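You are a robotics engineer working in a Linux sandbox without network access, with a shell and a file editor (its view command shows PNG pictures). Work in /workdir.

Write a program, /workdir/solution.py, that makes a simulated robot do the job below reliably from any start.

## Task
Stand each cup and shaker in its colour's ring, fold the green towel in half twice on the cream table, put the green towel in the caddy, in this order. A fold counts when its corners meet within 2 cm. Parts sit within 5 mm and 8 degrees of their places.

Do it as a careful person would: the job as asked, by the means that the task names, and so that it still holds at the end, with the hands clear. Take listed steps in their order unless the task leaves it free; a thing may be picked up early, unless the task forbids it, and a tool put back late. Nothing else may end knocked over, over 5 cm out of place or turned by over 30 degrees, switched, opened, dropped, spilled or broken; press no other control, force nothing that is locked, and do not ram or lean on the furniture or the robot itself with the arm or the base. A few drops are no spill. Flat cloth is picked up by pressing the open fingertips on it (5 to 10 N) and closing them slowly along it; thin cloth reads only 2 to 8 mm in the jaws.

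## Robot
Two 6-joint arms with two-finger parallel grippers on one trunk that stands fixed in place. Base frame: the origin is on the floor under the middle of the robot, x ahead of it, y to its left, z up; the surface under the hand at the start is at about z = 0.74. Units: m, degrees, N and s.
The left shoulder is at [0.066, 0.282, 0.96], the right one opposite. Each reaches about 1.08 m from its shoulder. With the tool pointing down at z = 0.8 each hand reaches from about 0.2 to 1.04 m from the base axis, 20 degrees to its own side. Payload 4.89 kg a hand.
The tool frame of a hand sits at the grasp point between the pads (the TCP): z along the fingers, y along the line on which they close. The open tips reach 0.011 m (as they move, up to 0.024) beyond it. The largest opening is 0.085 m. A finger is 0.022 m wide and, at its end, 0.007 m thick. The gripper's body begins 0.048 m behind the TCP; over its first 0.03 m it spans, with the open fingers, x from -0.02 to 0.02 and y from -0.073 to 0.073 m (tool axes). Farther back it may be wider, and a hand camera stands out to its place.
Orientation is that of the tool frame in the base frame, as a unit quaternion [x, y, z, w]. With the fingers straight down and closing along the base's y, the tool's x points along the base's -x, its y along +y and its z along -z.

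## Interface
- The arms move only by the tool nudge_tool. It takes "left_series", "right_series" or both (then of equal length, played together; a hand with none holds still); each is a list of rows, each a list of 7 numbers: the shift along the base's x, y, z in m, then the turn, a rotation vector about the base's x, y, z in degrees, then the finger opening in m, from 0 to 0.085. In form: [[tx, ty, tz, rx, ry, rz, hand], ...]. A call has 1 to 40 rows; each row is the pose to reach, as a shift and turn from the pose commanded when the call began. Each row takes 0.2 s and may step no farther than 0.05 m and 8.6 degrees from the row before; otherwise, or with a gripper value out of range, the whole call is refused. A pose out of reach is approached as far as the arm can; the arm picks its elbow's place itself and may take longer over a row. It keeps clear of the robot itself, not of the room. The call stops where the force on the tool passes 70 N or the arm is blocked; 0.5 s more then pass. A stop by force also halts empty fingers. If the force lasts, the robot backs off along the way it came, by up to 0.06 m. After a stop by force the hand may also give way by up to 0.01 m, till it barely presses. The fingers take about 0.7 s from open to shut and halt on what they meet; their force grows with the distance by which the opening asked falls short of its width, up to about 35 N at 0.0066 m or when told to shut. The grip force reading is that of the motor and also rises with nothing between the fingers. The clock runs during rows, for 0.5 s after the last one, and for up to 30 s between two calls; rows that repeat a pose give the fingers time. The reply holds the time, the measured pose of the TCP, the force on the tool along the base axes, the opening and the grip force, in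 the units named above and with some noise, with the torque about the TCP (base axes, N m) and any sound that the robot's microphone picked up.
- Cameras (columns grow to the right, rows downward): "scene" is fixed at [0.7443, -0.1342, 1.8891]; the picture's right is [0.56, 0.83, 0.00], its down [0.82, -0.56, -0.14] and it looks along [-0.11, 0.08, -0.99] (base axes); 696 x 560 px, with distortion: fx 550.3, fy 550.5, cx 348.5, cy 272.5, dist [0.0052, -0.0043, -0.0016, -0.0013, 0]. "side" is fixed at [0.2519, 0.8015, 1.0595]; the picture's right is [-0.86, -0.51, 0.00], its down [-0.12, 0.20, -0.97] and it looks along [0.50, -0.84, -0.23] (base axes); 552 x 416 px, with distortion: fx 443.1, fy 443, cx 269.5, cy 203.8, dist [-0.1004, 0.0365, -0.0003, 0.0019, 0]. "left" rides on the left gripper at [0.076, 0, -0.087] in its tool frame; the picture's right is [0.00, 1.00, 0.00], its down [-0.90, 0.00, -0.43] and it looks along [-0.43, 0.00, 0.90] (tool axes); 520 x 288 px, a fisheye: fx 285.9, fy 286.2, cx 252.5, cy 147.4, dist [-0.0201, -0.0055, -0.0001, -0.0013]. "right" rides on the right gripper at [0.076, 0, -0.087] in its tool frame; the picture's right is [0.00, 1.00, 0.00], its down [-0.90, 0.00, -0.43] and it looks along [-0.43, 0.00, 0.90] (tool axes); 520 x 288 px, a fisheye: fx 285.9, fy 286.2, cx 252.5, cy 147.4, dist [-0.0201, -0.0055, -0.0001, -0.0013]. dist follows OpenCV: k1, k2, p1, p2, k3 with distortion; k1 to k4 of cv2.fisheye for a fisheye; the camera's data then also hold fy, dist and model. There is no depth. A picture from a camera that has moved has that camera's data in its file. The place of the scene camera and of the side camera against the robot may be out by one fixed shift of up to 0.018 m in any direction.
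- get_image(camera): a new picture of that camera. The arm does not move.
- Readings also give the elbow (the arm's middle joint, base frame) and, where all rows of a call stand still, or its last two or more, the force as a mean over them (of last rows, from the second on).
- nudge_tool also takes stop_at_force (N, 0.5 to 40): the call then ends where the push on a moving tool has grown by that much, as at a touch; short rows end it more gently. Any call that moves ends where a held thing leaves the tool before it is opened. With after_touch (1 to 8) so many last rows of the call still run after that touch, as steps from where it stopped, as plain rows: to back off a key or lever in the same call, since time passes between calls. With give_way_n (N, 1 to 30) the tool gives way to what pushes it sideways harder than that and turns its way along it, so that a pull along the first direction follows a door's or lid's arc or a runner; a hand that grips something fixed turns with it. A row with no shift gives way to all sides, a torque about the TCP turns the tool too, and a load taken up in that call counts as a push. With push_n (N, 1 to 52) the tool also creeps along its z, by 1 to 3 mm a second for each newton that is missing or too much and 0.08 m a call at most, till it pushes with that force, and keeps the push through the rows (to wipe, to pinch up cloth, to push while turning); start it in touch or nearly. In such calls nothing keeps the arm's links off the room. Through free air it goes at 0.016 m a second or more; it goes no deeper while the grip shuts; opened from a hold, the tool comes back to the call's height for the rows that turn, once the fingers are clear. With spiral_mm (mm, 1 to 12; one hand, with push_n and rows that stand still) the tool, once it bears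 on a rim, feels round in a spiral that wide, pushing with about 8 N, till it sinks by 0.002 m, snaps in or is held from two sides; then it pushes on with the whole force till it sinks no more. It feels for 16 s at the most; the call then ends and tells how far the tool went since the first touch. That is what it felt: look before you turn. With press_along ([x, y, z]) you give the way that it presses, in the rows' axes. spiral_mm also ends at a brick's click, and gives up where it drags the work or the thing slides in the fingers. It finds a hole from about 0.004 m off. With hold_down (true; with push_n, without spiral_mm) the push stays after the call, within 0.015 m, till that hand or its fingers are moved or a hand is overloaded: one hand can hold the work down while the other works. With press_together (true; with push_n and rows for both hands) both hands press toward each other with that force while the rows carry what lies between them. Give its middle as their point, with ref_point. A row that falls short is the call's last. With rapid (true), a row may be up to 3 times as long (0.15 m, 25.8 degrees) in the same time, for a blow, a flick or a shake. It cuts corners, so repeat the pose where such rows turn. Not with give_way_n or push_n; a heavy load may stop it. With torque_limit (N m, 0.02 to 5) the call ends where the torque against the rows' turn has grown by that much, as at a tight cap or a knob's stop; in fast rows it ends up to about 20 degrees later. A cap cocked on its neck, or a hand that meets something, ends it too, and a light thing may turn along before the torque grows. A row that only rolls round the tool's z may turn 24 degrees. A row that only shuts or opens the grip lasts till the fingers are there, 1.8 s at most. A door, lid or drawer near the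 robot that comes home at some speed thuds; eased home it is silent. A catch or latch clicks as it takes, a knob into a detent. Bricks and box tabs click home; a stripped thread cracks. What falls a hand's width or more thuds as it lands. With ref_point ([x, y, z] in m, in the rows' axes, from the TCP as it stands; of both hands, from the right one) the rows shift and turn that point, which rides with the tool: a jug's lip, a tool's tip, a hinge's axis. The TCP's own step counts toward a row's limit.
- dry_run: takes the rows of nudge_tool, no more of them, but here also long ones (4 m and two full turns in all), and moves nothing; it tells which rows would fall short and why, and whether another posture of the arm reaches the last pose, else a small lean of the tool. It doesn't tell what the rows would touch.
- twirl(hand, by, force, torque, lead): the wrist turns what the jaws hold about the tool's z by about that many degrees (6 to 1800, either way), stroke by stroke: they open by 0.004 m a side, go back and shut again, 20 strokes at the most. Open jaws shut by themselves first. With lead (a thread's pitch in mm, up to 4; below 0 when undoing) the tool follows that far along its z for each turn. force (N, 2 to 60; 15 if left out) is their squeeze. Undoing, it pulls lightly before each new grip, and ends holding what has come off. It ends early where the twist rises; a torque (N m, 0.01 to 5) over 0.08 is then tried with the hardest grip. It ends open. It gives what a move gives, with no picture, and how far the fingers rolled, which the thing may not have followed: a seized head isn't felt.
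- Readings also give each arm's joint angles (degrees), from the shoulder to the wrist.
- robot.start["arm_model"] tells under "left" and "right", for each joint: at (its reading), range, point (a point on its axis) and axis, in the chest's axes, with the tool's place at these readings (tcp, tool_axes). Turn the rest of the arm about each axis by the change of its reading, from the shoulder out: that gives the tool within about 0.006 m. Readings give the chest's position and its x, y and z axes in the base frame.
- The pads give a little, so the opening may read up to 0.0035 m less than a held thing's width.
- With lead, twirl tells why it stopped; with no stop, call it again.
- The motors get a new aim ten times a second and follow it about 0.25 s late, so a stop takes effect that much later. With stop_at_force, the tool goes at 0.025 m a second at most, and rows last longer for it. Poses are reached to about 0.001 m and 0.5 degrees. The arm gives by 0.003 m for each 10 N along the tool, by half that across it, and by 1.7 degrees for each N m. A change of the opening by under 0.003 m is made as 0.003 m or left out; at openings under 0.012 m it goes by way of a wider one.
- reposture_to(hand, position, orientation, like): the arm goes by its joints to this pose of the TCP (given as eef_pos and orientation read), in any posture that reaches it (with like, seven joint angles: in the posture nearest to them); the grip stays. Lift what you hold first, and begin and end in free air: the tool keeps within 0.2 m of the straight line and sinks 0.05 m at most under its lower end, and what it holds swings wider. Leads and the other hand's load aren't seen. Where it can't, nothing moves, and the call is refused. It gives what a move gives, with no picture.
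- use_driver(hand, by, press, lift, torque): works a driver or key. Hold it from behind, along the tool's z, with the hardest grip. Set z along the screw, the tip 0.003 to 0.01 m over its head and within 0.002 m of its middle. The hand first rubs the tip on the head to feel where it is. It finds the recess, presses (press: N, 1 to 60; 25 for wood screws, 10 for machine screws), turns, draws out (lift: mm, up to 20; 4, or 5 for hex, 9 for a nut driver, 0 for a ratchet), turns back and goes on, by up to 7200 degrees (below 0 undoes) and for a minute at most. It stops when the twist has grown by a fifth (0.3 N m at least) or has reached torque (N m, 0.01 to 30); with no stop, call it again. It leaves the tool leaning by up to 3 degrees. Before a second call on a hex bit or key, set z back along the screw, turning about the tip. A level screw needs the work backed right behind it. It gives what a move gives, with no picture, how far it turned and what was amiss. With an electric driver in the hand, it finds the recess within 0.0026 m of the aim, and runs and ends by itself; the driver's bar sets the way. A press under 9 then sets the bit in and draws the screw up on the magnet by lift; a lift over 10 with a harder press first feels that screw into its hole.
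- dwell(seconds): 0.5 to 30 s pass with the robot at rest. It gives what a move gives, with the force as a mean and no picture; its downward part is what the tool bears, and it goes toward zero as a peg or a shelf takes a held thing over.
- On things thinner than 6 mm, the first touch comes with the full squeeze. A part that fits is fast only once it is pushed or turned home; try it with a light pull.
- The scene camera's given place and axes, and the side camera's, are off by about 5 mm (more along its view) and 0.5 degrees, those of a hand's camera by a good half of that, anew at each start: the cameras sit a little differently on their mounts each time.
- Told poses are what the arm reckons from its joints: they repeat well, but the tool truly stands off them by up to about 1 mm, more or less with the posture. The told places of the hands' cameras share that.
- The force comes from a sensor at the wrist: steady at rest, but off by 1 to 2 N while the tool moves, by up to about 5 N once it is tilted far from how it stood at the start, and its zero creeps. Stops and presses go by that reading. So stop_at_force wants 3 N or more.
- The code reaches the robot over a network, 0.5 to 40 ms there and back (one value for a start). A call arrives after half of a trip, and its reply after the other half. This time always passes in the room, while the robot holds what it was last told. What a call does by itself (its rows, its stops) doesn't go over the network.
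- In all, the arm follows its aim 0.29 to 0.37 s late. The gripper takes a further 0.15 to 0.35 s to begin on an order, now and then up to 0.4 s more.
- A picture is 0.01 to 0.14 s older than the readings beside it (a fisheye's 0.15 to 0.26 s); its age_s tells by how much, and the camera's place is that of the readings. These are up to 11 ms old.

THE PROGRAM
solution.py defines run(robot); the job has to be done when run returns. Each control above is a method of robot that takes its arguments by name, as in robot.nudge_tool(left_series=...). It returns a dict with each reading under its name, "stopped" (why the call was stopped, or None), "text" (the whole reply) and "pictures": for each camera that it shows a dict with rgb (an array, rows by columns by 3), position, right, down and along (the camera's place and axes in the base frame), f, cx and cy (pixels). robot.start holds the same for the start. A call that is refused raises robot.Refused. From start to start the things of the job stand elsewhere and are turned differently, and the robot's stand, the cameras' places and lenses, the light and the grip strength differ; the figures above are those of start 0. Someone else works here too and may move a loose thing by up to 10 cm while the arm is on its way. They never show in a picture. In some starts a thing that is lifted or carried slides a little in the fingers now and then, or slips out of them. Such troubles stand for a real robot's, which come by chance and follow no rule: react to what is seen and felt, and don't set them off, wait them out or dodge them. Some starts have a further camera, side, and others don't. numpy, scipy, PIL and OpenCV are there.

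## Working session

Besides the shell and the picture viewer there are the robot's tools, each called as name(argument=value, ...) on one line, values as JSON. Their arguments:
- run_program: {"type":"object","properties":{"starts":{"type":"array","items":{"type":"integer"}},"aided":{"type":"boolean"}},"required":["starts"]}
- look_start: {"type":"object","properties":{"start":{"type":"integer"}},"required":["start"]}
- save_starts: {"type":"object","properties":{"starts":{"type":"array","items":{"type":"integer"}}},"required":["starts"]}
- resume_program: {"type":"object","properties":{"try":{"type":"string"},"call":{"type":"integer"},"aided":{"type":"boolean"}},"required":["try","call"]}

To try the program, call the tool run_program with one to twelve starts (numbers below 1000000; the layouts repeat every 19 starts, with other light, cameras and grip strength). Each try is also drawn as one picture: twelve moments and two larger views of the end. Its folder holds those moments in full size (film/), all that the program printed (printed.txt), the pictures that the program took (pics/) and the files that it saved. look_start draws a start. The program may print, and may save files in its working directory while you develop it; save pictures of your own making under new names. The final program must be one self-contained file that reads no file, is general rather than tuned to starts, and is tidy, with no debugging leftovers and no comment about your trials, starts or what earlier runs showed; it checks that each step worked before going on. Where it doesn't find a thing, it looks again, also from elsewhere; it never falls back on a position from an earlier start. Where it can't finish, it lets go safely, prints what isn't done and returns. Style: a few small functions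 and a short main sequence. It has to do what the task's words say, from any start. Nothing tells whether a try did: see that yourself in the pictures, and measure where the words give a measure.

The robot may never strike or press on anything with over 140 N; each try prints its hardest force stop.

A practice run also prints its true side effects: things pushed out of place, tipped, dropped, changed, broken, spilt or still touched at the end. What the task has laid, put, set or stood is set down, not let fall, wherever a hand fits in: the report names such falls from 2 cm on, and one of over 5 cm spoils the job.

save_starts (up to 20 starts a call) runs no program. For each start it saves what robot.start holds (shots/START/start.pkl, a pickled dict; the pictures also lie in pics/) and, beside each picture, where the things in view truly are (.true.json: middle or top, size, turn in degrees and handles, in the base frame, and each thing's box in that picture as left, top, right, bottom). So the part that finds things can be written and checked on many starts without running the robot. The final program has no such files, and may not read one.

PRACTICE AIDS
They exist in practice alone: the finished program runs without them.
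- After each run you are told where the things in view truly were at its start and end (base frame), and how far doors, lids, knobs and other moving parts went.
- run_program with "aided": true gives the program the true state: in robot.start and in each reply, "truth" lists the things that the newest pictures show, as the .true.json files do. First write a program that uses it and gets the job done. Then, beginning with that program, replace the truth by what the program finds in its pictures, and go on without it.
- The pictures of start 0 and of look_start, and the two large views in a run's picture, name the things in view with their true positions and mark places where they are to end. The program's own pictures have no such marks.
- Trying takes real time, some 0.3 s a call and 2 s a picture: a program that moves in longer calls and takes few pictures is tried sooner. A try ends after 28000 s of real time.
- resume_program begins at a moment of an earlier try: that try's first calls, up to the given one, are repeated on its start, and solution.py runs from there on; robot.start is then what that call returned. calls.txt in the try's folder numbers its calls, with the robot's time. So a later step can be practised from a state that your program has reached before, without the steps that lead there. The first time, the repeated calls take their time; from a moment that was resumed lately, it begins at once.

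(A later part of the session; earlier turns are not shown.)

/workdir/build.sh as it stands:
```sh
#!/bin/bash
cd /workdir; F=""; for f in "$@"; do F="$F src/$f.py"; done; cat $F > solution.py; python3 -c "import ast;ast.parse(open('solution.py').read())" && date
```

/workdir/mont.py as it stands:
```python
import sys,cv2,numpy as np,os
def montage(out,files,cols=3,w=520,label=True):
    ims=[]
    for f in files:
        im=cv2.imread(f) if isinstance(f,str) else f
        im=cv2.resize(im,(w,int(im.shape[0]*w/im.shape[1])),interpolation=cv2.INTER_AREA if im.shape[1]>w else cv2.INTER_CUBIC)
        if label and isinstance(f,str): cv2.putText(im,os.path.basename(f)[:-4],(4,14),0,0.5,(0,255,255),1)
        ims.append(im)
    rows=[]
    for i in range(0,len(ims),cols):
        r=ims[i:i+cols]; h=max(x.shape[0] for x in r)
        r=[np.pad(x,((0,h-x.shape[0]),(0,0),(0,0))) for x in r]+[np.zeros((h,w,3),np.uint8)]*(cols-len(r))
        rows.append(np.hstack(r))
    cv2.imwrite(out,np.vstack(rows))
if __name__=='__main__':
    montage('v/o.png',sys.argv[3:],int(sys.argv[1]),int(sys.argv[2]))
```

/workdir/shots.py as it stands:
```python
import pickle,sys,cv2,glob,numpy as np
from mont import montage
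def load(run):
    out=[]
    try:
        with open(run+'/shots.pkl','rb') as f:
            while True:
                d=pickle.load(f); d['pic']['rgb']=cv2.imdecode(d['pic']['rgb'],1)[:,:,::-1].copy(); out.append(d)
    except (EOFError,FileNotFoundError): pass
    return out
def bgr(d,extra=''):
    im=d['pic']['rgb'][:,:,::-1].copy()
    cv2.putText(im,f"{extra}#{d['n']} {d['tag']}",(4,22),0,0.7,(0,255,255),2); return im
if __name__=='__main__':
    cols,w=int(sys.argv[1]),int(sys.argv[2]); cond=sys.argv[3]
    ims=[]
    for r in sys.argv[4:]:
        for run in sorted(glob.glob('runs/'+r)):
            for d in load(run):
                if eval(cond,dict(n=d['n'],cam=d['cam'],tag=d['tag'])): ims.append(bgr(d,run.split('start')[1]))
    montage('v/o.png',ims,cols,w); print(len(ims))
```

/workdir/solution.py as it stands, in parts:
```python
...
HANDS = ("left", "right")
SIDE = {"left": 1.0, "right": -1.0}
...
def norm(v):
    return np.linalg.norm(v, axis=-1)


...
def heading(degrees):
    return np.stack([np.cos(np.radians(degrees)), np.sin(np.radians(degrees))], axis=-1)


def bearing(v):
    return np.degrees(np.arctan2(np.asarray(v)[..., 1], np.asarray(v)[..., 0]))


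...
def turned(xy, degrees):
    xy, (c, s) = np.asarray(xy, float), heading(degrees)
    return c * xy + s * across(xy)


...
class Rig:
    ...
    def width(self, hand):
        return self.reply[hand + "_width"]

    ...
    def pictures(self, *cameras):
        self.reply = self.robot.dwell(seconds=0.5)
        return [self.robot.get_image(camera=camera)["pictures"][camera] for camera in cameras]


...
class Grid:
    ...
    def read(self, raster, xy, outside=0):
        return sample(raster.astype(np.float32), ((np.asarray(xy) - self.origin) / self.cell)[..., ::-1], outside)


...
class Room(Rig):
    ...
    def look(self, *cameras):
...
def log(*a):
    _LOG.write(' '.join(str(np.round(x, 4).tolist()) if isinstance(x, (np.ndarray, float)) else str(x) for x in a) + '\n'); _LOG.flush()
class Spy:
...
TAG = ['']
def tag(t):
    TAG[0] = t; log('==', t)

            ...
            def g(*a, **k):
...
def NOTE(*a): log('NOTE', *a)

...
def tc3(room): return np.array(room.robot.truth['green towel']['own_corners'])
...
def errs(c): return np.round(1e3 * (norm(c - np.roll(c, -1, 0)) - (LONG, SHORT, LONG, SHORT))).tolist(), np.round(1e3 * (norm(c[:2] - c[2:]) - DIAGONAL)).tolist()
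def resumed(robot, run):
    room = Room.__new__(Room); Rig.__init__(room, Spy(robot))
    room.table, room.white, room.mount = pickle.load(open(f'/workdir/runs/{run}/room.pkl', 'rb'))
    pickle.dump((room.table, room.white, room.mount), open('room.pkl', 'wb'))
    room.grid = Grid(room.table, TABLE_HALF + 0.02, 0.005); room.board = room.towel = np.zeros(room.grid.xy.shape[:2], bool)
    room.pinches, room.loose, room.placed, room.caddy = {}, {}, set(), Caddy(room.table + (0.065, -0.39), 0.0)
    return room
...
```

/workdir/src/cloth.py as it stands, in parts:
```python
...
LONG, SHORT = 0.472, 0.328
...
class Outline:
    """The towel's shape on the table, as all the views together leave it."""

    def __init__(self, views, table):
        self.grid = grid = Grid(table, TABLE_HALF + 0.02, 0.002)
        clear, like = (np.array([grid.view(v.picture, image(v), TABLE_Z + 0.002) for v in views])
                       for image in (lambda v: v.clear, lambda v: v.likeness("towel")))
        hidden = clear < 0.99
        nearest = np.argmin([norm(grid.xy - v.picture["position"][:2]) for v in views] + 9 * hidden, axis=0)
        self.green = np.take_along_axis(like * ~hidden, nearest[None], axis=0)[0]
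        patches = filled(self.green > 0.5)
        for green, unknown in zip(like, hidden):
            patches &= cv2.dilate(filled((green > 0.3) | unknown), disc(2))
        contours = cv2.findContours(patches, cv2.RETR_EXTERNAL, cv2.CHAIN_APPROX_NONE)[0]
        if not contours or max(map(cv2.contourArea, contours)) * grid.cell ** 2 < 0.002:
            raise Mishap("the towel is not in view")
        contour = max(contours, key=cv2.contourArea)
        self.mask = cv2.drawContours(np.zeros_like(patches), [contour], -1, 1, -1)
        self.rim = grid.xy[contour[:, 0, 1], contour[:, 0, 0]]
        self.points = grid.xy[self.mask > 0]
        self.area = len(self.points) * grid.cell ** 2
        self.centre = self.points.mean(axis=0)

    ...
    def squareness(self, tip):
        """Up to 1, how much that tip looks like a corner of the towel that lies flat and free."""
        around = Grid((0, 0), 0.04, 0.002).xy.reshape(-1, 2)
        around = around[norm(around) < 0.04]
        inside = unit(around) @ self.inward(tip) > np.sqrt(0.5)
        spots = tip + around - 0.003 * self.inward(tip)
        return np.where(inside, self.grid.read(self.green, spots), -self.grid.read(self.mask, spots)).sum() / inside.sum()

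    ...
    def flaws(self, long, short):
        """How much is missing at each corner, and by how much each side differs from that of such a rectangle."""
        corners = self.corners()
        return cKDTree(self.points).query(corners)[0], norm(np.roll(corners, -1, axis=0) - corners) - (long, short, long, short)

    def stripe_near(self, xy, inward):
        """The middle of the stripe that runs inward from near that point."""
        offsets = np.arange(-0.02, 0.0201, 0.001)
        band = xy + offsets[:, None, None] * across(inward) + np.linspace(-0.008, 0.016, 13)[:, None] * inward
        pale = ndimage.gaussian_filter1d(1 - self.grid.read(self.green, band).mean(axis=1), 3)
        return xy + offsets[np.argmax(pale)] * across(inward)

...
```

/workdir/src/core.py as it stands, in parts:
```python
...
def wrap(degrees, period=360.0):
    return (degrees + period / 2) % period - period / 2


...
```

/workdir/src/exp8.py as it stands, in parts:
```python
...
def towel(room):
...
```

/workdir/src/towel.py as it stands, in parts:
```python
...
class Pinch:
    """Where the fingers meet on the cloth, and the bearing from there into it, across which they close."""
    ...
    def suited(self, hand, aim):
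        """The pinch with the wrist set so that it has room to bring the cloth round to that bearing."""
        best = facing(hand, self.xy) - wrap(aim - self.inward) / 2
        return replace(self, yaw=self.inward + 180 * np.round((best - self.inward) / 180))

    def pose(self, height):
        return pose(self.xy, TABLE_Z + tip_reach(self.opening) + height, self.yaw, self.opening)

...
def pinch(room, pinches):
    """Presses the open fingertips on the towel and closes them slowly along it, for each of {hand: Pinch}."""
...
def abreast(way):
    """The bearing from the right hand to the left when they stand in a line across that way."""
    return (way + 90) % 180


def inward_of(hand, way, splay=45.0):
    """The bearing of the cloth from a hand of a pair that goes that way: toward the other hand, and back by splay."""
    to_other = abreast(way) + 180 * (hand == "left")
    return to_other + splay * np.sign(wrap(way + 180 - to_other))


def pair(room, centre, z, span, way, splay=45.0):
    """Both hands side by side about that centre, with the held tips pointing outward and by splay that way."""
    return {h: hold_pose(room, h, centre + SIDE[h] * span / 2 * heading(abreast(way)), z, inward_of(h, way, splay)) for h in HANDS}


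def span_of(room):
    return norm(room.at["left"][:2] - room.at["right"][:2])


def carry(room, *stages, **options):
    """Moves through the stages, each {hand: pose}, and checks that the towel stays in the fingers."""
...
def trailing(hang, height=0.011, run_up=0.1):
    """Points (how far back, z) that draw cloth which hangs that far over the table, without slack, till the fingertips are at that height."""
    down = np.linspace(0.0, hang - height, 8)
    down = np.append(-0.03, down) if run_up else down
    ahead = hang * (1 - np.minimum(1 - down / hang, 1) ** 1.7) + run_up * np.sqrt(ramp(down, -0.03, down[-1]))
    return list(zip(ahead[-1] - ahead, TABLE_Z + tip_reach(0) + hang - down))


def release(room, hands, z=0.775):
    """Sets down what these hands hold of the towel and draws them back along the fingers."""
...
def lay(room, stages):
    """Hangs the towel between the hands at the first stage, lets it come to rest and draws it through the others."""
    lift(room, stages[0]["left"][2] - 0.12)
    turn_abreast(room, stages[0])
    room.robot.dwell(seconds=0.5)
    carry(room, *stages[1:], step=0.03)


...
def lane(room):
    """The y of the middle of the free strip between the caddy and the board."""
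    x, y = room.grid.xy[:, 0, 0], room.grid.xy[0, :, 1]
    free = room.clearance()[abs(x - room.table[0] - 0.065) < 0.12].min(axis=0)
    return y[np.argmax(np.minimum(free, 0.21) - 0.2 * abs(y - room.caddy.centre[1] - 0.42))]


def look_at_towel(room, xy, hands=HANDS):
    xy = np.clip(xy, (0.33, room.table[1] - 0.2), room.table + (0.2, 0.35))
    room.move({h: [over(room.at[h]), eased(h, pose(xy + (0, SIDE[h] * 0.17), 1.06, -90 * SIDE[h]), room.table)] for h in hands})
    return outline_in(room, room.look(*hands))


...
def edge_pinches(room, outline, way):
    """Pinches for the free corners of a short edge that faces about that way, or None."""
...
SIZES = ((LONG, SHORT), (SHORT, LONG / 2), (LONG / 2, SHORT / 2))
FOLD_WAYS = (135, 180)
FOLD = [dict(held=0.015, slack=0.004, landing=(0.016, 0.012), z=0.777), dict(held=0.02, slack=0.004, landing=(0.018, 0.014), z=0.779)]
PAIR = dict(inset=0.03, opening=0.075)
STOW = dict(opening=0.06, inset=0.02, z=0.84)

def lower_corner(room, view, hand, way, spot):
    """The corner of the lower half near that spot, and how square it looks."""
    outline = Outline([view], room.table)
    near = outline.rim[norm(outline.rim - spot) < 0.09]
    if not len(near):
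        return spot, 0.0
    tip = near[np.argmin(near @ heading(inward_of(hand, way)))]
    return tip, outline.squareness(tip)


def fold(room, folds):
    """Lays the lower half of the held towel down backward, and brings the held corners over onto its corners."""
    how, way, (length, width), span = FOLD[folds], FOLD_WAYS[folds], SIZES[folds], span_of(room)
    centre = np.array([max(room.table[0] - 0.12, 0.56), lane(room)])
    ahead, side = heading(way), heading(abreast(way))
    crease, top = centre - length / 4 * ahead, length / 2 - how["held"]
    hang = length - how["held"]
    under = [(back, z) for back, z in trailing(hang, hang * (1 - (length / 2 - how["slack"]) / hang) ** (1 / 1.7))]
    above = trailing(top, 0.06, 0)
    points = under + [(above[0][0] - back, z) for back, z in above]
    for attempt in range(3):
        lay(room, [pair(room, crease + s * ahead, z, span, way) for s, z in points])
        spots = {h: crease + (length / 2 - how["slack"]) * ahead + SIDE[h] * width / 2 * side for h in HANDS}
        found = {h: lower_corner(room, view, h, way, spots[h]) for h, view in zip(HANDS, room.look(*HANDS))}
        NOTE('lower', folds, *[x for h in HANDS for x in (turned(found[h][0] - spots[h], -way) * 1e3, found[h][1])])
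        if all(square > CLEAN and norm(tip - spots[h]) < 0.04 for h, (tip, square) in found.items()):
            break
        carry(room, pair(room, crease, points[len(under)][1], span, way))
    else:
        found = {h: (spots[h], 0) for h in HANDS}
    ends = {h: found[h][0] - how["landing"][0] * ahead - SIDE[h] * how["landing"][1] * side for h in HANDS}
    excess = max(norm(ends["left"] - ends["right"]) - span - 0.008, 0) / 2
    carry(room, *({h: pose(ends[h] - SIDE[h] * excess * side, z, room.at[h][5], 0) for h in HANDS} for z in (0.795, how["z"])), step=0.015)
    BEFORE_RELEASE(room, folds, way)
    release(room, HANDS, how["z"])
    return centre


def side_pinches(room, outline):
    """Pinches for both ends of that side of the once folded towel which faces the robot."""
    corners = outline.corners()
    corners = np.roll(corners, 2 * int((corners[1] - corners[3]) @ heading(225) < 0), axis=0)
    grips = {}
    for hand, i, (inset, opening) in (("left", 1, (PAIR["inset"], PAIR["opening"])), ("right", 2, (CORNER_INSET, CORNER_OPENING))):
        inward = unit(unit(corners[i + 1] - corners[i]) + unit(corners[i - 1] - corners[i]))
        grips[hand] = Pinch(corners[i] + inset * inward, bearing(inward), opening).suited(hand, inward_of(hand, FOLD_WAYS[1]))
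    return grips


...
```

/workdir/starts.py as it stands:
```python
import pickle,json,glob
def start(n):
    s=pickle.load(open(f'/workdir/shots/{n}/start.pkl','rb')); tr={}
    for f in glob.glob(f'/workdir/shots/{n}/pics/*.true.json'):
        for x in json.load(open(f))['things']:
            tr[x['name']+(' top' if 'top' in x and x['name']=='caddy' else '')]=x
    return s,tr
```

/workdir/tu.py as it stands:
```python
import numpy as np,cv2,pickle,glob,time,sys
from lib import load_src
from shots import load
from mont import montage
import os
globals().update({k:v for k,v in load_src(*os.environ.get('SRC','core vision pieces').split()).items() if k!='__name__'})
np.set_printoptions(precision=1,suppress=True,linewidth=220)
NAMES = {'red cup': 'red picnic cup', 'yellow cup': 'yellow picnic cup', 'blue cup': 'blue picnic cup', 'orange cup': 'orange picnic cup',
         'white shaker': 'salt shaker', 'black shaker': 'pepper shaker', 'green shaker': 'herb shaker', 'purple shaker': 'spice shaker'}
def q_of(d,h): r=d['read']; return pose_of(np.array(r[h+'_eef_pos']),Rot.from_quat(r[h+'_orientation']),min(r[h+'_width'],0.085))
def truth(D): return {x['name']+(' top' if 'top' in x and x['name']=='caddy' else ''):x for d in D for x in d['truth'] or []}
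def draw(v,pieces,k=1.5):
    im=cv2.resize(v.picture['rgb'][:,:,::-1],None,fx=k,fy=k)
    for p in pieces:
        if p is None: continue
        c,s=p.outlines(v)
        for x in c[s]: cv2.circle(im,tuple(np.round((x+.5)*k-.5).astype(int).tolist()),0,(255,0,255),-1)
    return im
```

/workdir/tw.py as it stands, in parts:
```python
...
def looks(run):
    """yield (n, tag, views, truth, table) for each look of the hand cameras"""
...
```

```bash
cd /workdir && cp src/towel.py src/towel_v2.py && python3 - <<'E'
import re
s=open('src/towel.py').read()
a=s.index('def lower_corner'); b=s.index('def side_pinches')
s=s[:a]+'''def lower_corner(room, view, hand, way, spot):
    """The corner of the lower half near that spot, and how square it looks."""
    outline = Outline([view], room.table, 0.0003)
    near = outline.rim[norm(outline.rim - spot) < 0.09]
    if not len(near):
        return spot, 0.0
    tip = near[np.argmin(near @ heading(inward_of(hand, way)))]
    return tip, outline.squareness(tip)


def lower_corners(room, way, spots):
    found = {h: lower_corner(room, view, h, way, spots[h]) for h, view in zip(HANDS, room.look(*HANDS))}
    NOTE('lower', *[x for h in HANDS for x in (turned(found[h][0] - spots[h], -way) * 1e3, found[h][1])])
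    return {h: tip for h, (tip, square) in found.items()}, min(square for tip, square in found.values())


def land(room, corners, way, how):
    """Brings the held corners down on those of the lower half."""
    ahead, side = heading(way), heading(abreast(way))
    ends = {h: corners[h] - how["landing"][0] * ahead - SIDE[h] * how["landing"][1] * side for h in HANDS}
    excess = max(norm(ends["left"] - ends["right"]) - span_of(room) - 0.008, 0) / 2
    carry(room, *({h: pose(ends[h] - SIDE[h] * excess * side - back * ahead, z, room.at[h][5], 0, room.at[h][3:5]) for h in HANDS}
                  for back, z in ((0.012, 0.81), (0, how["z"]))), step=0.015)
    BEFORE_RELEASE(room, way)
    release(room, HANDS, how["z"])


def fold(room, folds):
    """Lays the lower half of the held towel down backward, and brings the held corners over onto its corners."""
    how, way, (length, width), span = FOLD[folds], FOLD_WAYS[folds], SIZES[folds], span_of(room)
    centre = np.array([max(room.table[0] - 0.12, 0.56), lane(room)])
    ahead, side = heading(way), heading(abreast(way))
    crease, hang, top = centre - 0.08 * ahead, length - how["held"], length / 2 - how["held"]
    under, above = trailing(hang, 0.65 * hang), trailing(top, 0.0, 0)[:5]
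    points = under + [(above[0][0] - back, z) for back, z in above[:-1]] + [(0.14, 0.87)]
    lay(room, [pair(room, crease + s * ahead, z, span, way) for s, z in points])
    corners, square = lower_corners(room, way, {h: crease + 0.2 * ahead + SIDE[h] * width / 2 * side for h in HANDS})
    land(room, corners, way, how)
    return centre


'''+s[b:]
s=s.replace('dict(held=0.015, slack=0.004, landing=(0.016, 0.012), z=0.777)','dict(held=0.015, landing=(0.02, 0.007), z=0.777)')
open('src/towel.py','w').write(s)
c=open('src/cloth.py').read()
c=c.replace('def __init__(self, views, table):','def __init__(self, views, table, least=0.002):').replace('grid.cell ** 2 < 0.002','grid.cell ** 2 < least')
c=c[:c.index('    def stripe_near')].rstrip()+'\n'
open('src/cloth.py','w').write(c)
E
cat > src/px.py <<'E'
def mm(x): return np.round(1e3 * np.asarray(x)).astype(int).tolist()
def variant():
    for k in range(1000):
        try: os.close(os.open(f'/workdir/claim/{k}', os.O_CREAT | os.O_EXCL)); return k
        except FileExistsError: pass
LAST = {}
def BEFORE_RELEASE(room, way):
    t = TAG[0]; tag('T held'); room.pictures(*HANDS); TAG[0] = t; LAST.update(tcp={h: room.at[h].copy() for h in HANDS}, held=tc3(room), way=way)
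def report(room):
    c = tc3(room); out = []
    for h in HANDS:
        q = LAST['tcp'][h]; f = lambda p: mm(np.append(turned(p[:2] - q[:2], -LAST['way']) * (1, -SIDE[h]), p[2] - 0.741))
        out += [h] + [(int(k), f(LAST['held'][k]), f(c[k])) for k in range(4) if norm(LAST['held'][k, :2] - q[:2]) < 0.09]
    log('LANDED', *out)
def apart(c): return mm([norm(c[i] - c[j]) for i, j in ((0, 1), (2, 3), (0, 3), (1, 2), (0, 2), (1, 3))])
def state(room, spot, folds):
    tag('T look'); o = look_at_towel(room, spot); c = tc3(room)
    log('STATE', folds, 'area %.2f' % (o.area / np.prod(SIZES[folds])), *map(mm, o.flaws(*SIZES[folds])), 'true', apart(c) if folds else errs(c[:, :2])[0], 'z', mm(c[:, 2] - 0.741)); TAG[0] = 'T'
    return o
def classic(room, o, P=(0.026, 0.065), F=(0.024, 0.062), twist=(90, 90), lean=(0, 0), landing=(0.018, 0.008), z=0.779):
    c = o.corners(); c = np.roll(c, 2 * int((c[1] - c[3]) @ heading(45) < 0), axis=0)
    ends, aims = dict(left=c[2], right=c[1]), dict(left=c[3], right=c[0])
    way = bearing(c[3] + c[0] - c[1] - c[2]) % 360; ahead = heading(way); grips = {}
    for h, (inset, opening) in zip(HANDS, (P, F)):
        inward = inward_of(h, way + 180); grips[h] = Pinch(ends[h] + inset * heading(inward), inward, opening).suited(h, inward + SIDE[h] * 90)
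    log('CLASSIC', way, *[np.append(g.xy, g.yaw) for g in grips.values()])
    pinch(room, grips); log('PAIR', mm([room.width(h) for h in HANDS]))
    top = SHORT / 2 - 0.018; above = trailing(top, 0.0, 0)
    points = [(0.04, 0.815), (0.09, 0.86)] + [(top + above[0][0] - back, zz) for back, zz in above[1:5]]
    def stage(u, zz):
        t = np.clip(u / (1.6 * top), 0, 1)
        return {h: pose(grips[h].xy + u * ahead, zz, grips[h].yaw + SIDE[h] * tw * t, 0, np.array(ln) * t) for h, tw, ln in zip(HANDS, twist, [turned((lean[0], -SIDE[h] * lean[1]), way) for h in HANDS])}
    carry(room, *[stage(*p) for p in points[:2]], step=0.025)
    tag('T lifted'); room.pictures(*HANDS); TAG[0] = 'T'; log('LIFTED', mm(tc3(room)[:, 2] - 0.741))
    carry(room, *[stage(*p) for p in points[2:]], step=0.025)
    try: lower_corners(room, way, aims)
    except Mishap: pass
    land(room, aims, way, dict(landing=landing, z=z))
E
cat > src/p5.py <<'E'
def run(robot):
    room = resumed(robot, '022_start4'); spot = np.array([0.63, -0.11])
    o = state(room, spot, 0)
    pinch(room, edge_pinches(room, o, 150)); spot = fold(room, 0)
    o = state(room, spot, 1); report(room)
    classic(room, o); o = state(room, o.centre + 0.08 * heading(225), 2); report(room)
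E
rm -f claim/*; ./build.sh core vision pieces caddy move plan room handle cloth towel dev res tr px p5
python3 - <<'E'
import numpy as np
exec(open('/workdir/solution.py').read().split('# ---- development only')[0])
print(np.round(trailing(0.221,0,0),3)); print(np.round(trailing(0.457,0.65*0.457),3)); print(np.round(trailing(0.146,0,0),3))
print([ (h,inward_of(h,225),inward_of(h,45)) for h in HANDS])
E
```

```text
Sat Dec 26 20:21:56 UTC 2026
[[0.221 0.985]
 [0.17  0.954]
 [0.125 0.922]
 [0.085 0.891]
 [0.052 0.859]
 [0.026 0.827]
 [0.008 0.796]
 [0.    0.764]]
[[0.337 1.251]
 [0.298 1.221]
 [0.246 1.198]
 [0.199 1.176]
 [0.155 1.153]
 [0.113 1.13 ]
 [0.073 1.107]
 [0.036 1.084]
 [0.    1.061]]
[[0.146 0.91 ]
 [0.112 0.889]
 [0.082 0.869]
 [0.056 0.848]
 [0.035 0.827]
 [0.017 0.806]
 [0.005 0.785]
 [0.    0.764]]
[('left', np.float64(360.0), np.float64(270.0)), ('right', np.float64(90.0), np.float64(180.0))]
```

```bash
cd /workdir && sed -i 's/trailing(top, 0.0, 0)\[:5\]/trailing(top, 0.0, 0)[:4]/; s/for back, z in above\[:-1\]\] + \[(0.14, 0.87)\]/for back, z in above]/' src/towel.py && ./build.sh core vision pieces caddy move plan room handle cloth towel dev res tr px p5
```

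```text
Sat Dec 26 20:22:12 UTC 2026
```

resume_program(try="022_start4", call=58, aided=true)

```text
start 4: the program ran to its end; ended at 213 s after 52 calls; force stops 0; side effects: none; picture: runs/023_start4/film.png
truly, at the start (base frame, m): red picnic cup middle [0.746, 0.291, 0.783], turned -90.0 degrees; yellow picnic cup middle [0.576, 0.291, 0.783], turned -90.0 degrees; blue picnic cup middle [0.854, 0.274, 0.783], turned -73.0 degrees; orange picnic cup middle [0.661, 0.291, 0.783], turned -90.0 degrees; salt shaker middle [0.635, 0.118, 0.756], turned 180.0 degrees; pepper shaker middle [0.863, 0.12, 0.756], turned 0.0 degrees; herb shaker middle [0.535, 0.096, 0.776], turned -54.0 degrees; spice shaker middle [0.7, 0.209, 0.784], turned 36.0 degrees; green towel middle [0.712, -0.085, 0.762], its own corners [[0.694, -0.012, 0.748], [0.825, -0.098, 0.743], [0.756, -0.181, 0.759], [0.578, -0.002, 0.741]], 24% lying open; cream table top [0.639, -0.139, 0.74], turned 90.0 degrees; caddy top [0.642, -0.529, 0.746], turned -90.0 degrees; caddy middle [0.704, -0.529, 0.758], turned -90.0 degrees; cup board middle [0.704, 0.251, 0.744], turned -90.0 degrees
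truly, at the end (base frame, m): red picnic cup middle [0.746, 0.291, 0.783], turned -90.0 degrees; yellow picnic cup middle [0.576, 0.291, 0.783], turned -90.0 degrees; blue picnic cup middle [0.854, 0.274, 0.783], turned -73.0 degrees; orange picnic cup middle [0.661, 0.291, 0.783], turned -90.0 degrees; salt shaker middle [0.636, 0.118, 0.756], turned -178.0 degrees; pepper shaker middle [0.863, 0.12, 0.756], turned 0.0 degrees; herb shaker middle [0.542, 0.103, 0.776], turned -57.0 degrees; spice shaker middle [0.7, 0.209, 0.784], turned 36.0 degrees; green towel middle [0.51, -0.165, 0.75], its own corners [[0.381, -0.134, 0.765], [0.631, -0.137, 0.741], [0.383, -0.125, 0.741], [0.4, -0.12, 0.747]], 23% lying open; cream table top [0.639, -0.139, 0.74], turned 90.0 degrees; caddy top [0.642, -0.529, 0.746], turned -90.0 degrees; caddy middle [0.704, -0.529, 0.758], turned -90.0 degrees; cup board middle [0.704, 0.251, 0.744], turned -90.0 degrees
```

```bash
cd /workdir; grep -E '^(NOTE|STATE|EDGE|PAIR|LIFTED|LANDED|STOW|MISHAP|CLASSIC)' runs/023_start4/log.txt | cut -c1-260; grep -n 'T look' -A3 runs/023_start4/log.txt | cut -c1-100; python3 shots.py 4 480 "True" '023_start4'
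```

```text
STATE 0 area 0.99 [1, 3, 1, 1] [-11, 8, -7, -7] true [-4.0, 1.0, 4.0, 9.0] z [0, 0, 0, 0]
NOTE lower [-16.7624, 4.1939] 0.7461 [-23.8335, 2.8772] 0.7659
STATE 1 area 0.88 [0, 1, 5, 7] [-1, -36, 11, -30] true [17, 23, 312, 330, 324, 319] z [12, 3, 5, 17]
LANDED left (0, [14, 12, 28], [7, 6, 12]) (1, [20, 11, 2], [20, 11, 3]) right (2, [20, 11, 5], [20, 11, 5]) (3, [8, 7, 19], [5, -1, 17])
CLASSIC 226.3586 [0.6005, 0.0678, -88.6414] [0.7271, -0.0468, 1.3586]
PAIR [10, 8]
LIFTED [115, 5, 0, 12]
NOTE lower [-14.7388, -3.6412] 0.7759 [-9.0961, -4.0551] 0.4904
STATE 2 area 0.90 [4, 10, 34, 19] [-22, 18, -56, 9] true [251, 19, 30, 248, 26, 232] z [24, 0, 0, 6]
LANDED left (0, [4, 1, 25], [7, 15, 24]) (2, [-1, 20, 0], [-1, 20, 0]) (3, [-12, 2, 4], [-17, 11, 6]) right
1:== T look
2-#1 nudge t=134.3 real=325   | l [0.6292, 0.0603, 1.0599] F[-0.1, 0.6, -0.1] w0.0851 | r [0.6298, -
3-#2 dwell t=135.4 real=326 {'seconds': 0.5}  | l [0.6293, 0.0604, 1.0599] F[-0.5, 0.5, -0.4] w0.085
4:#3 pic left T look [[0.396, 0.05, 0.741], [0.864, 0.063, 0.741], [0.875, -0.266, 0.741], [0.399, -
5:#4 pic right T look [[0.396, 0.05, 0.741], [0.864, 0.063, 0.741], [0.875, -0.266, 0.741], [0.399, 
6-STATE 0 area 0.99 [1, 3, 1, 1] [-11, 8, -7, -7] true [-4.0, 1.0, 4.0, 9.0] z [0, 0, 0, 0]
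7-== T/pinch  {left: , right: } 
8-#5 nudge t=138.8 real=332   | l [0.4127, 0.0307, 0.8985] F[0.1, 0.1, -0.3] w0.0624 | r [0.4192, -0
--
31:== T look
32-#24 nudge t=175.8 real=463   | l [0.5597, 0.0796, 1.0599] F[-0.1, -0.3, -0.4] w0.0848 | r [0.5595
33-#25 dwell t=176.9 real=464 {'seconds': 0.5}  | l [0.5598, 0.0797, 1.0598] F[-0.6, 0.0, -0.5] w0.0
34:#26 pic left T look [[0.606, 0.084, 0.753], [0.601, 0.097, 0.744], [0.373, -0.141, 0.746], [0.392
35:#27 pic right T look [[0.606, 0.084, 0.753], [0.601, 0.097, 0.744], [0.373, -0.141, 0.746], [0.39
36-STATE 1 area 0.88 [0, 1, 5, 7] [-1, -36, 11, -30] true [17, 23, 312, 330, 324, 319] z [12, 3, 5, 
37-LANDED left (0, [14, 12, 28], [7, 6, 12]) (1, [20, 11, 2], [20, 11, 3]) right (2, [20, 11, 5], [2
38-CLASSIC 226.3586 [0.6005, 0.0678, -88.6414] [0.7271, -0.0468, 1.3586]
--
65:== T look
66-#48 nudge t=210.2 real=632   | l [0.493, 0.0005, 1.0429] F[-0.4, -0.6, -0.1] w0.0792 | r [0.5057,
67-#49 nudge t=212.0 real=634   | l [0.5034, 0.0171, 1.0609] F[-0.3, -0.2, -0.2] w0.0851 | r [0.504,
68-#50 dwell t=213.0 real=636 {'seconds': 0.5}  | l [0.5034, 0.0171, 1.0609] F[-0.1, -0.3, -0.1] w0.
69:#51 pic left T look [[0.381, -0.134, 0.765], [0.631, -0.137, 0.741], [0.383, -0.125, 0.741], [0.4
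70:#52 pic right T look [[0.381, -0.134, 0.765], [0.631, -0.137, 0.741], [0.383, -0.125, 0.741], [0.
71-STATE 2 area 0.90 [4, 10, 34, 19] [-22, 18, -56, 9] true [251, 19, 30, 248, 26, 232] z [24, 0, 0,
72-LANDED left (0, [4, 1, 25], [7, 15, 24]) (2, [-1, 20, 0], [-1, 20, 0]) (3, [-12, 2, 4], [-17, 11,
16
```

View /workdir/v/o.png

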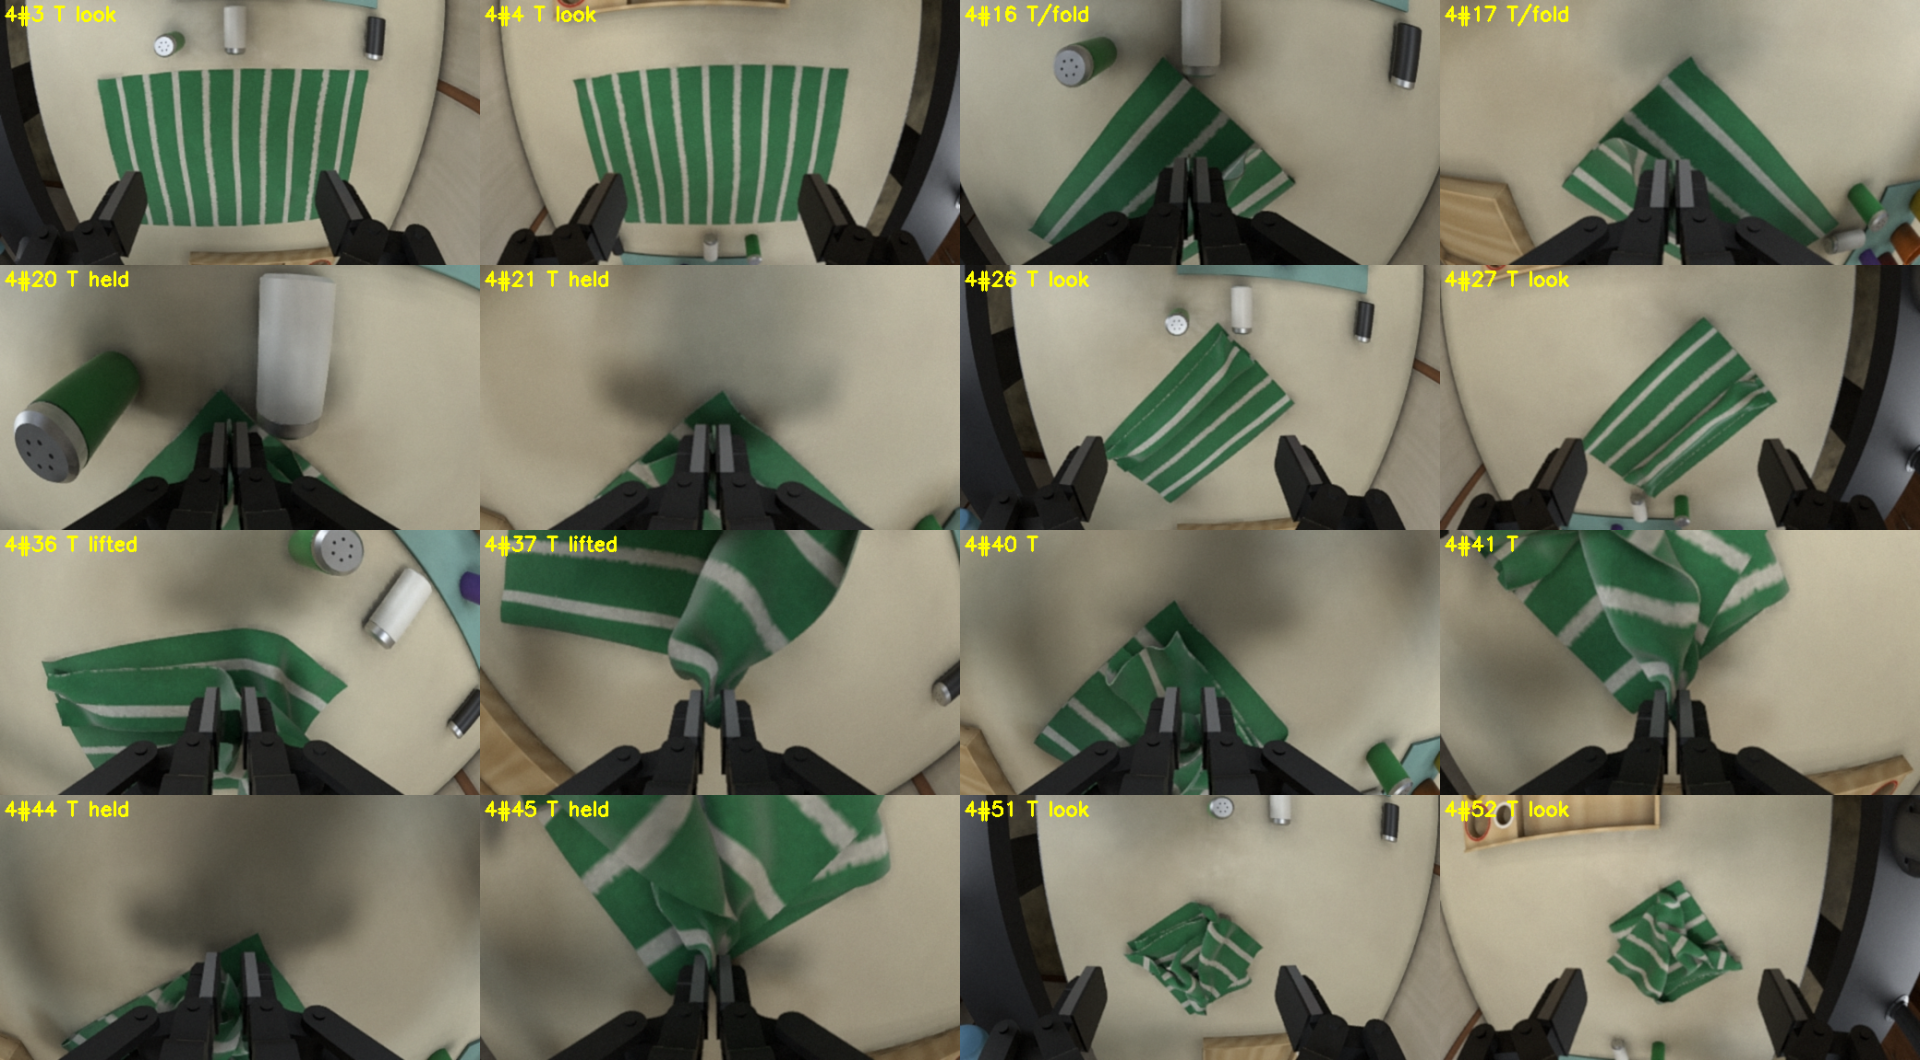

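```bash
cd /workdir && python3 - <<'E'
s=open('src/towel.py').read()
a=s.index('def land('); b=s.index('def side_pinches')
s=s[:a]+'''def land(room, corners, way, how, top):
    """Draws the held half, which is that long, out over the lower one and sets its corners on those corners."""
    way = way + wrap(bearing(corners["left"] - corners["right"]) - abreast(way))
    ahead, side = heading(way), heading(abreast(way))
    ends = {h: corners[h] - how["landing"][0] * ahead - SIDE[h] * how["landing"][1] * side for h in HANDS}
    excess = max(norm(ends["left"] - ends["right"]) - span_of(room) - how["stretch"], 0) / 2
    points = [(back, z) for back, z in trailing(top, how["z"] - 0.764, 0) if z < room.at["left"][2] + 0.01]
    carry(room, *({h: pose(ends[h] - SIDE[h] * excess * side - back * ahead, z, room.at[h][5], 0, room.at[h][3:5]) for h in HANDS}
                  for back, z in points), step=0.02)
    BEFORE_RELEASE(room, way)
    release(room, HANDS, how["z"])


def fold(room, folds):
    """Lays the lower half of the held towel down backward, and brings the held corners over onto its corners."""
    how, way, (length, width), span = FOLD[folds], FOLD_WAYS[folds], SIZES[folds], span_of(room)
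    centre = np.array([max(room.table[0] - 0.12, 0.56), lane(room)])
    ahead, side = heading(way), heading(abreast(way))
    crease = centre - length / 4 * ahead
    points = [(back - 0.045, z) for back, z in trailing(length - how["held"], 0.17)] + [(-0.01, 0.95), (0.05, 0.925)]
    lay(room, [pair(room, crease + s * ahead, z, span, way) for s, z in points])
    corners, square = lower_corners(room, way, {h: crease + length / 2 * ahead + SIDE[h] * width / 2 * side for h in HANDS})
    land(room, corners, way, how, length / 2 - how["held"])
    return centre


'''+s[b:]
s=s.replace('landing=(0.02, 0.007), z=0.777)','landing=(0.02, 0.007), z=0.777, stretch=0.008)')
open('src/towel.py','w').write(s)
p=open('src/px.py').read().replace('land(room, aims, way, dict(landing=landing, z=z))','land(room, aims, way, dict(landing=landing, z=z, stretch=0.01), top)')
open('src/px.py','w').write(p)
E
./build.sh core vision pieces caddy move plan room handle cloth towel dev res tr px p5
```

```text
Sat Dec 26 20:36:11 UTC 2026
```

resume_program(try="022_start4", call=58, aided=true)

```text
start 4: the program ran to its end; ended at 227 s after 64 calls; force stops 0; side effects: none; picture: runs/024_start4/film.png
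truly, at the start (base frame, m): red picnic cup middle [0.746, 0.291, 0.783], turned -90.0 degrees; yellow picnic cup middle [0.576, 0.291, 0.783], turned -90.0 degrees; blue picnic cup middle [0.854, 0.274, 0.783], turned -73.0 degrees; orange picnic cup middle [0.661, 0.291, 0.783], turned -90.0 degrees; salt shaker middle [0.635, 0.118, 0.756], turned 180.0 degrees; pepper shaker middle [0.863, 0.12, 0.756], turned 0.0 degrees; herb shaker middle [0.535, 0.096, 0.776], turned -54.0 degrees; spice shaker middle [0.7, 0.209, 0.784], turned 36.0 degrees; green towel middle [0.712, -0.085, 0.762], its own corners [[0.694, -0.012, 0.748], [0.825, -0.098, 0.743], [0.756, -0.181, 0.759], [0.578, -0.002, 0.741]], 24% lying open; cream table top [0.639, -0.139, 0.74], turned 90.0 degrees; caddy top [0.642, -0.529, 0.746], turned -90.0 degrees; caddy middle [0.704, -0.529, 0.758], turned -90.0 degrees; cup board middle [0.704, 0.251, 0.744], turned -90.0 degrees
truly, at the end (base frame, m): red picnic cup middle [0.746, 0.291, 0.783], turned -90.0 degrees; yellow picnic cup middle [0.576, 0.291, 0.783], turned -90.0 degrees; blue picnic cup middle [0.854, 0.274, 0.783], turned -73.0 degrees; orange picnic cup middle [0.661, 0.291, 0.783], turned -90.0 degrees; salt shaker middle [0.635, 0.118, 0.756], turned 180.0 degrees; pepper shaker middle [0.863, 0.12, 0.756], turned 0.0 degrees; herb shaker middle [0.542, 0.107, 0.776], turned -60.0 degrees; spice shaker middle [0.7, 0.209, 0.784], turned 36.0 degrees; green towel middle [0.42, -0.108, 0.752], its own corners [[0.32, -0.145, 0.743], [0.284, -0.111, 0.741], [0.284, -0.21, 0.741], [0.306, -0.089, 0.741]], 34% lying open; cream table top [0.639, -0.139, 0.74], turned 90.0 degrees; caddy top [0.642, -0.529, 0.746],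 turned -90.0 degrees
```

```bash
cd /workdir && cat > last.sh <<'E'
#!/bin/bash
# last.sh [n runs] [cols] [width] [cond]
cd /workdir; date; R=$(ls runs | tail -${1:-1})
for r in $R; do echo "--- $r"; grep -E '^(NOTE|STATE|EDGE|PAIR|LIFTED|LANDED|STOW|MISHAP|CLASSIC|RES|VAR)' runs/$r/log.txt | cut -c1-260; done
python3 shots.py ${2:-4} ${3:-440} "${4:-True}" $R
E
chmod +x last.sh; ./last.sh
```

```text
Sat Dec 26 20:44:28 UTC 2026
--- 024_start4
STATE 0 area 0.99 [1, 2, 1, 1] [-11, 8, -7, -7] true [-4.0, 1.0, 4.0, 9.0] z [0, 0, 0, 0]
NOTE lower [43.2203, 70.6619] 0.0615 [41.8061, -69.2477] 0.4001
STATE 1 area 0.97 [1, 1, 16, 22] [-23, -14, 17, 14] true [41, 117, 177, 321, 293, 204] z [1, 19, 9, 6]
LANDED left (0, [3, 4, 16], [16, -3, 1]) (1, [41, 24, 19], [42, 23, 19]) right (3, [3, 7, 30], [27, 5, 6])
CLASSIC 228.7455 [0.4993, 0.0754, -86.2545] [0.6898, -0.0267, 3.7455]
PAIR [4, 1]
LIFTED [95, 71, 0, 0]
NOTE lower [64.5408, 30.3751] 0.7603 [-21.0254, -4.2913] 0.4097
STATE 2 area 1.33 [70, 5, 24, 26] [39, 67, -10, 56] true [50, 123, 58, 99, 74, 31] z [2, 0, 0, 0]
LANDED left (0, [0, 0, 14], [16, -9, 2]) (1, [16, 36, 0], [13, 40, 0]) (3, [-17, 37, 0], [-18, 37, 0]) right
16
```

View /workdir/v/o.png

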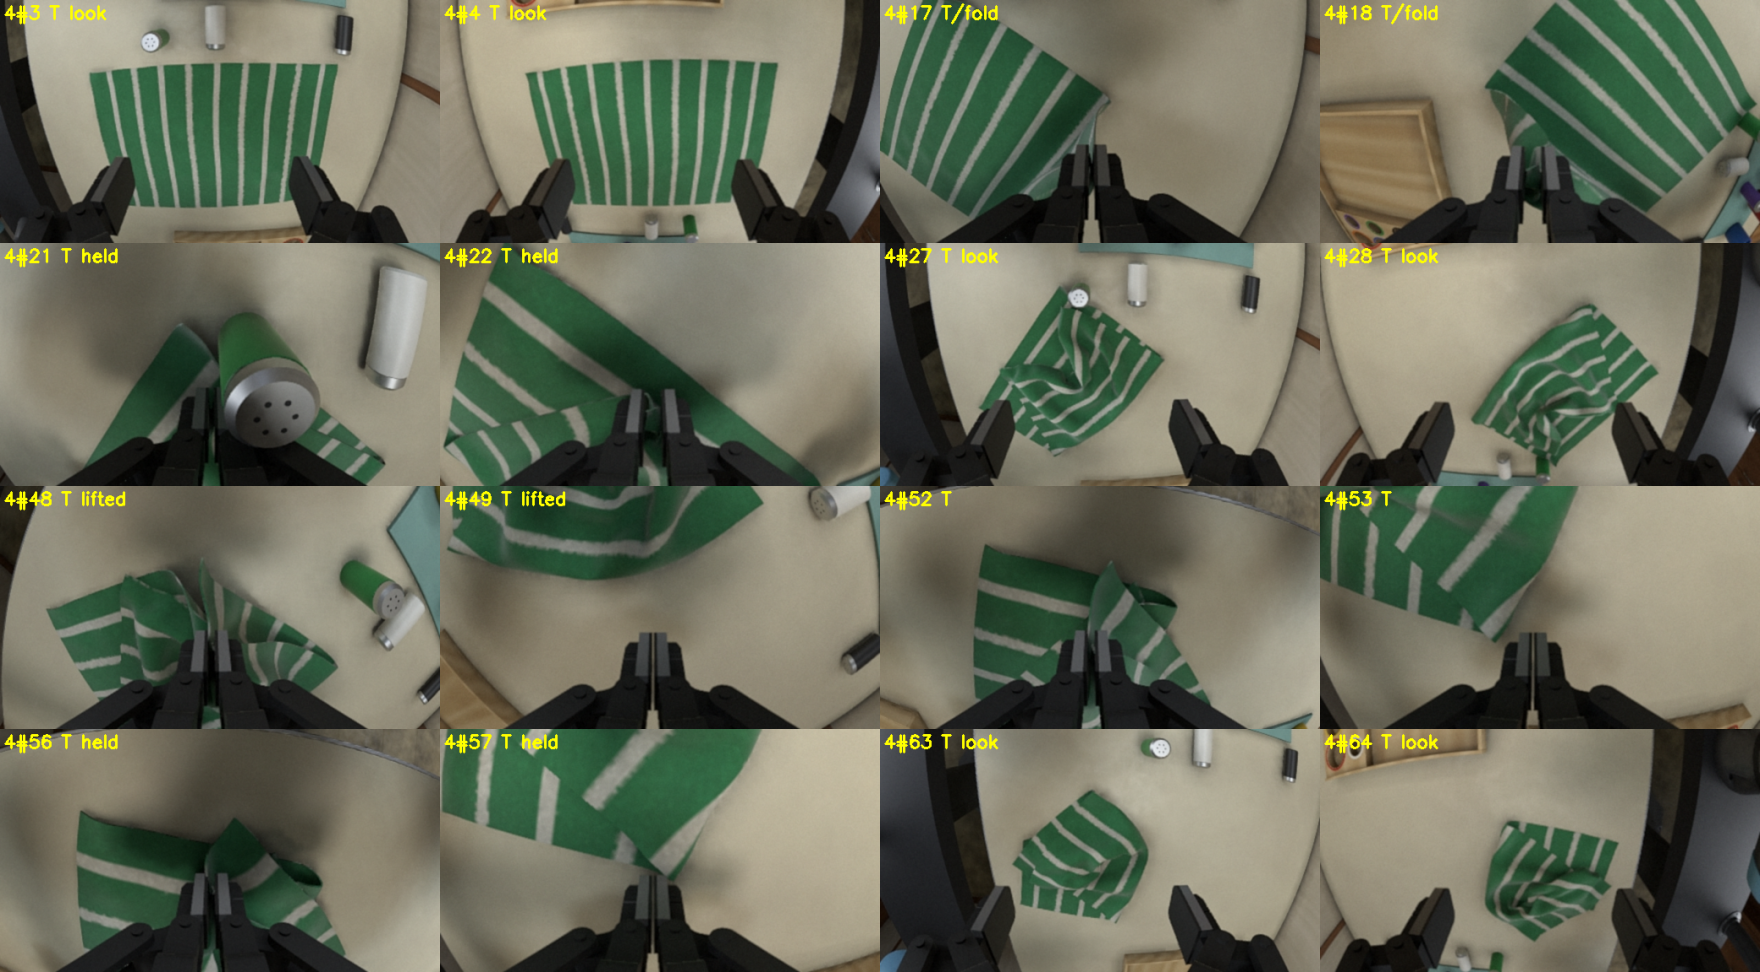

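```bash
cd /workdir && HALF=0.3 python3 tw.py 7 280 "tag=='T' and len(cams)==2 and s in (0,2,6,7,9,11,13)" '022_*'
```

```text
23
```

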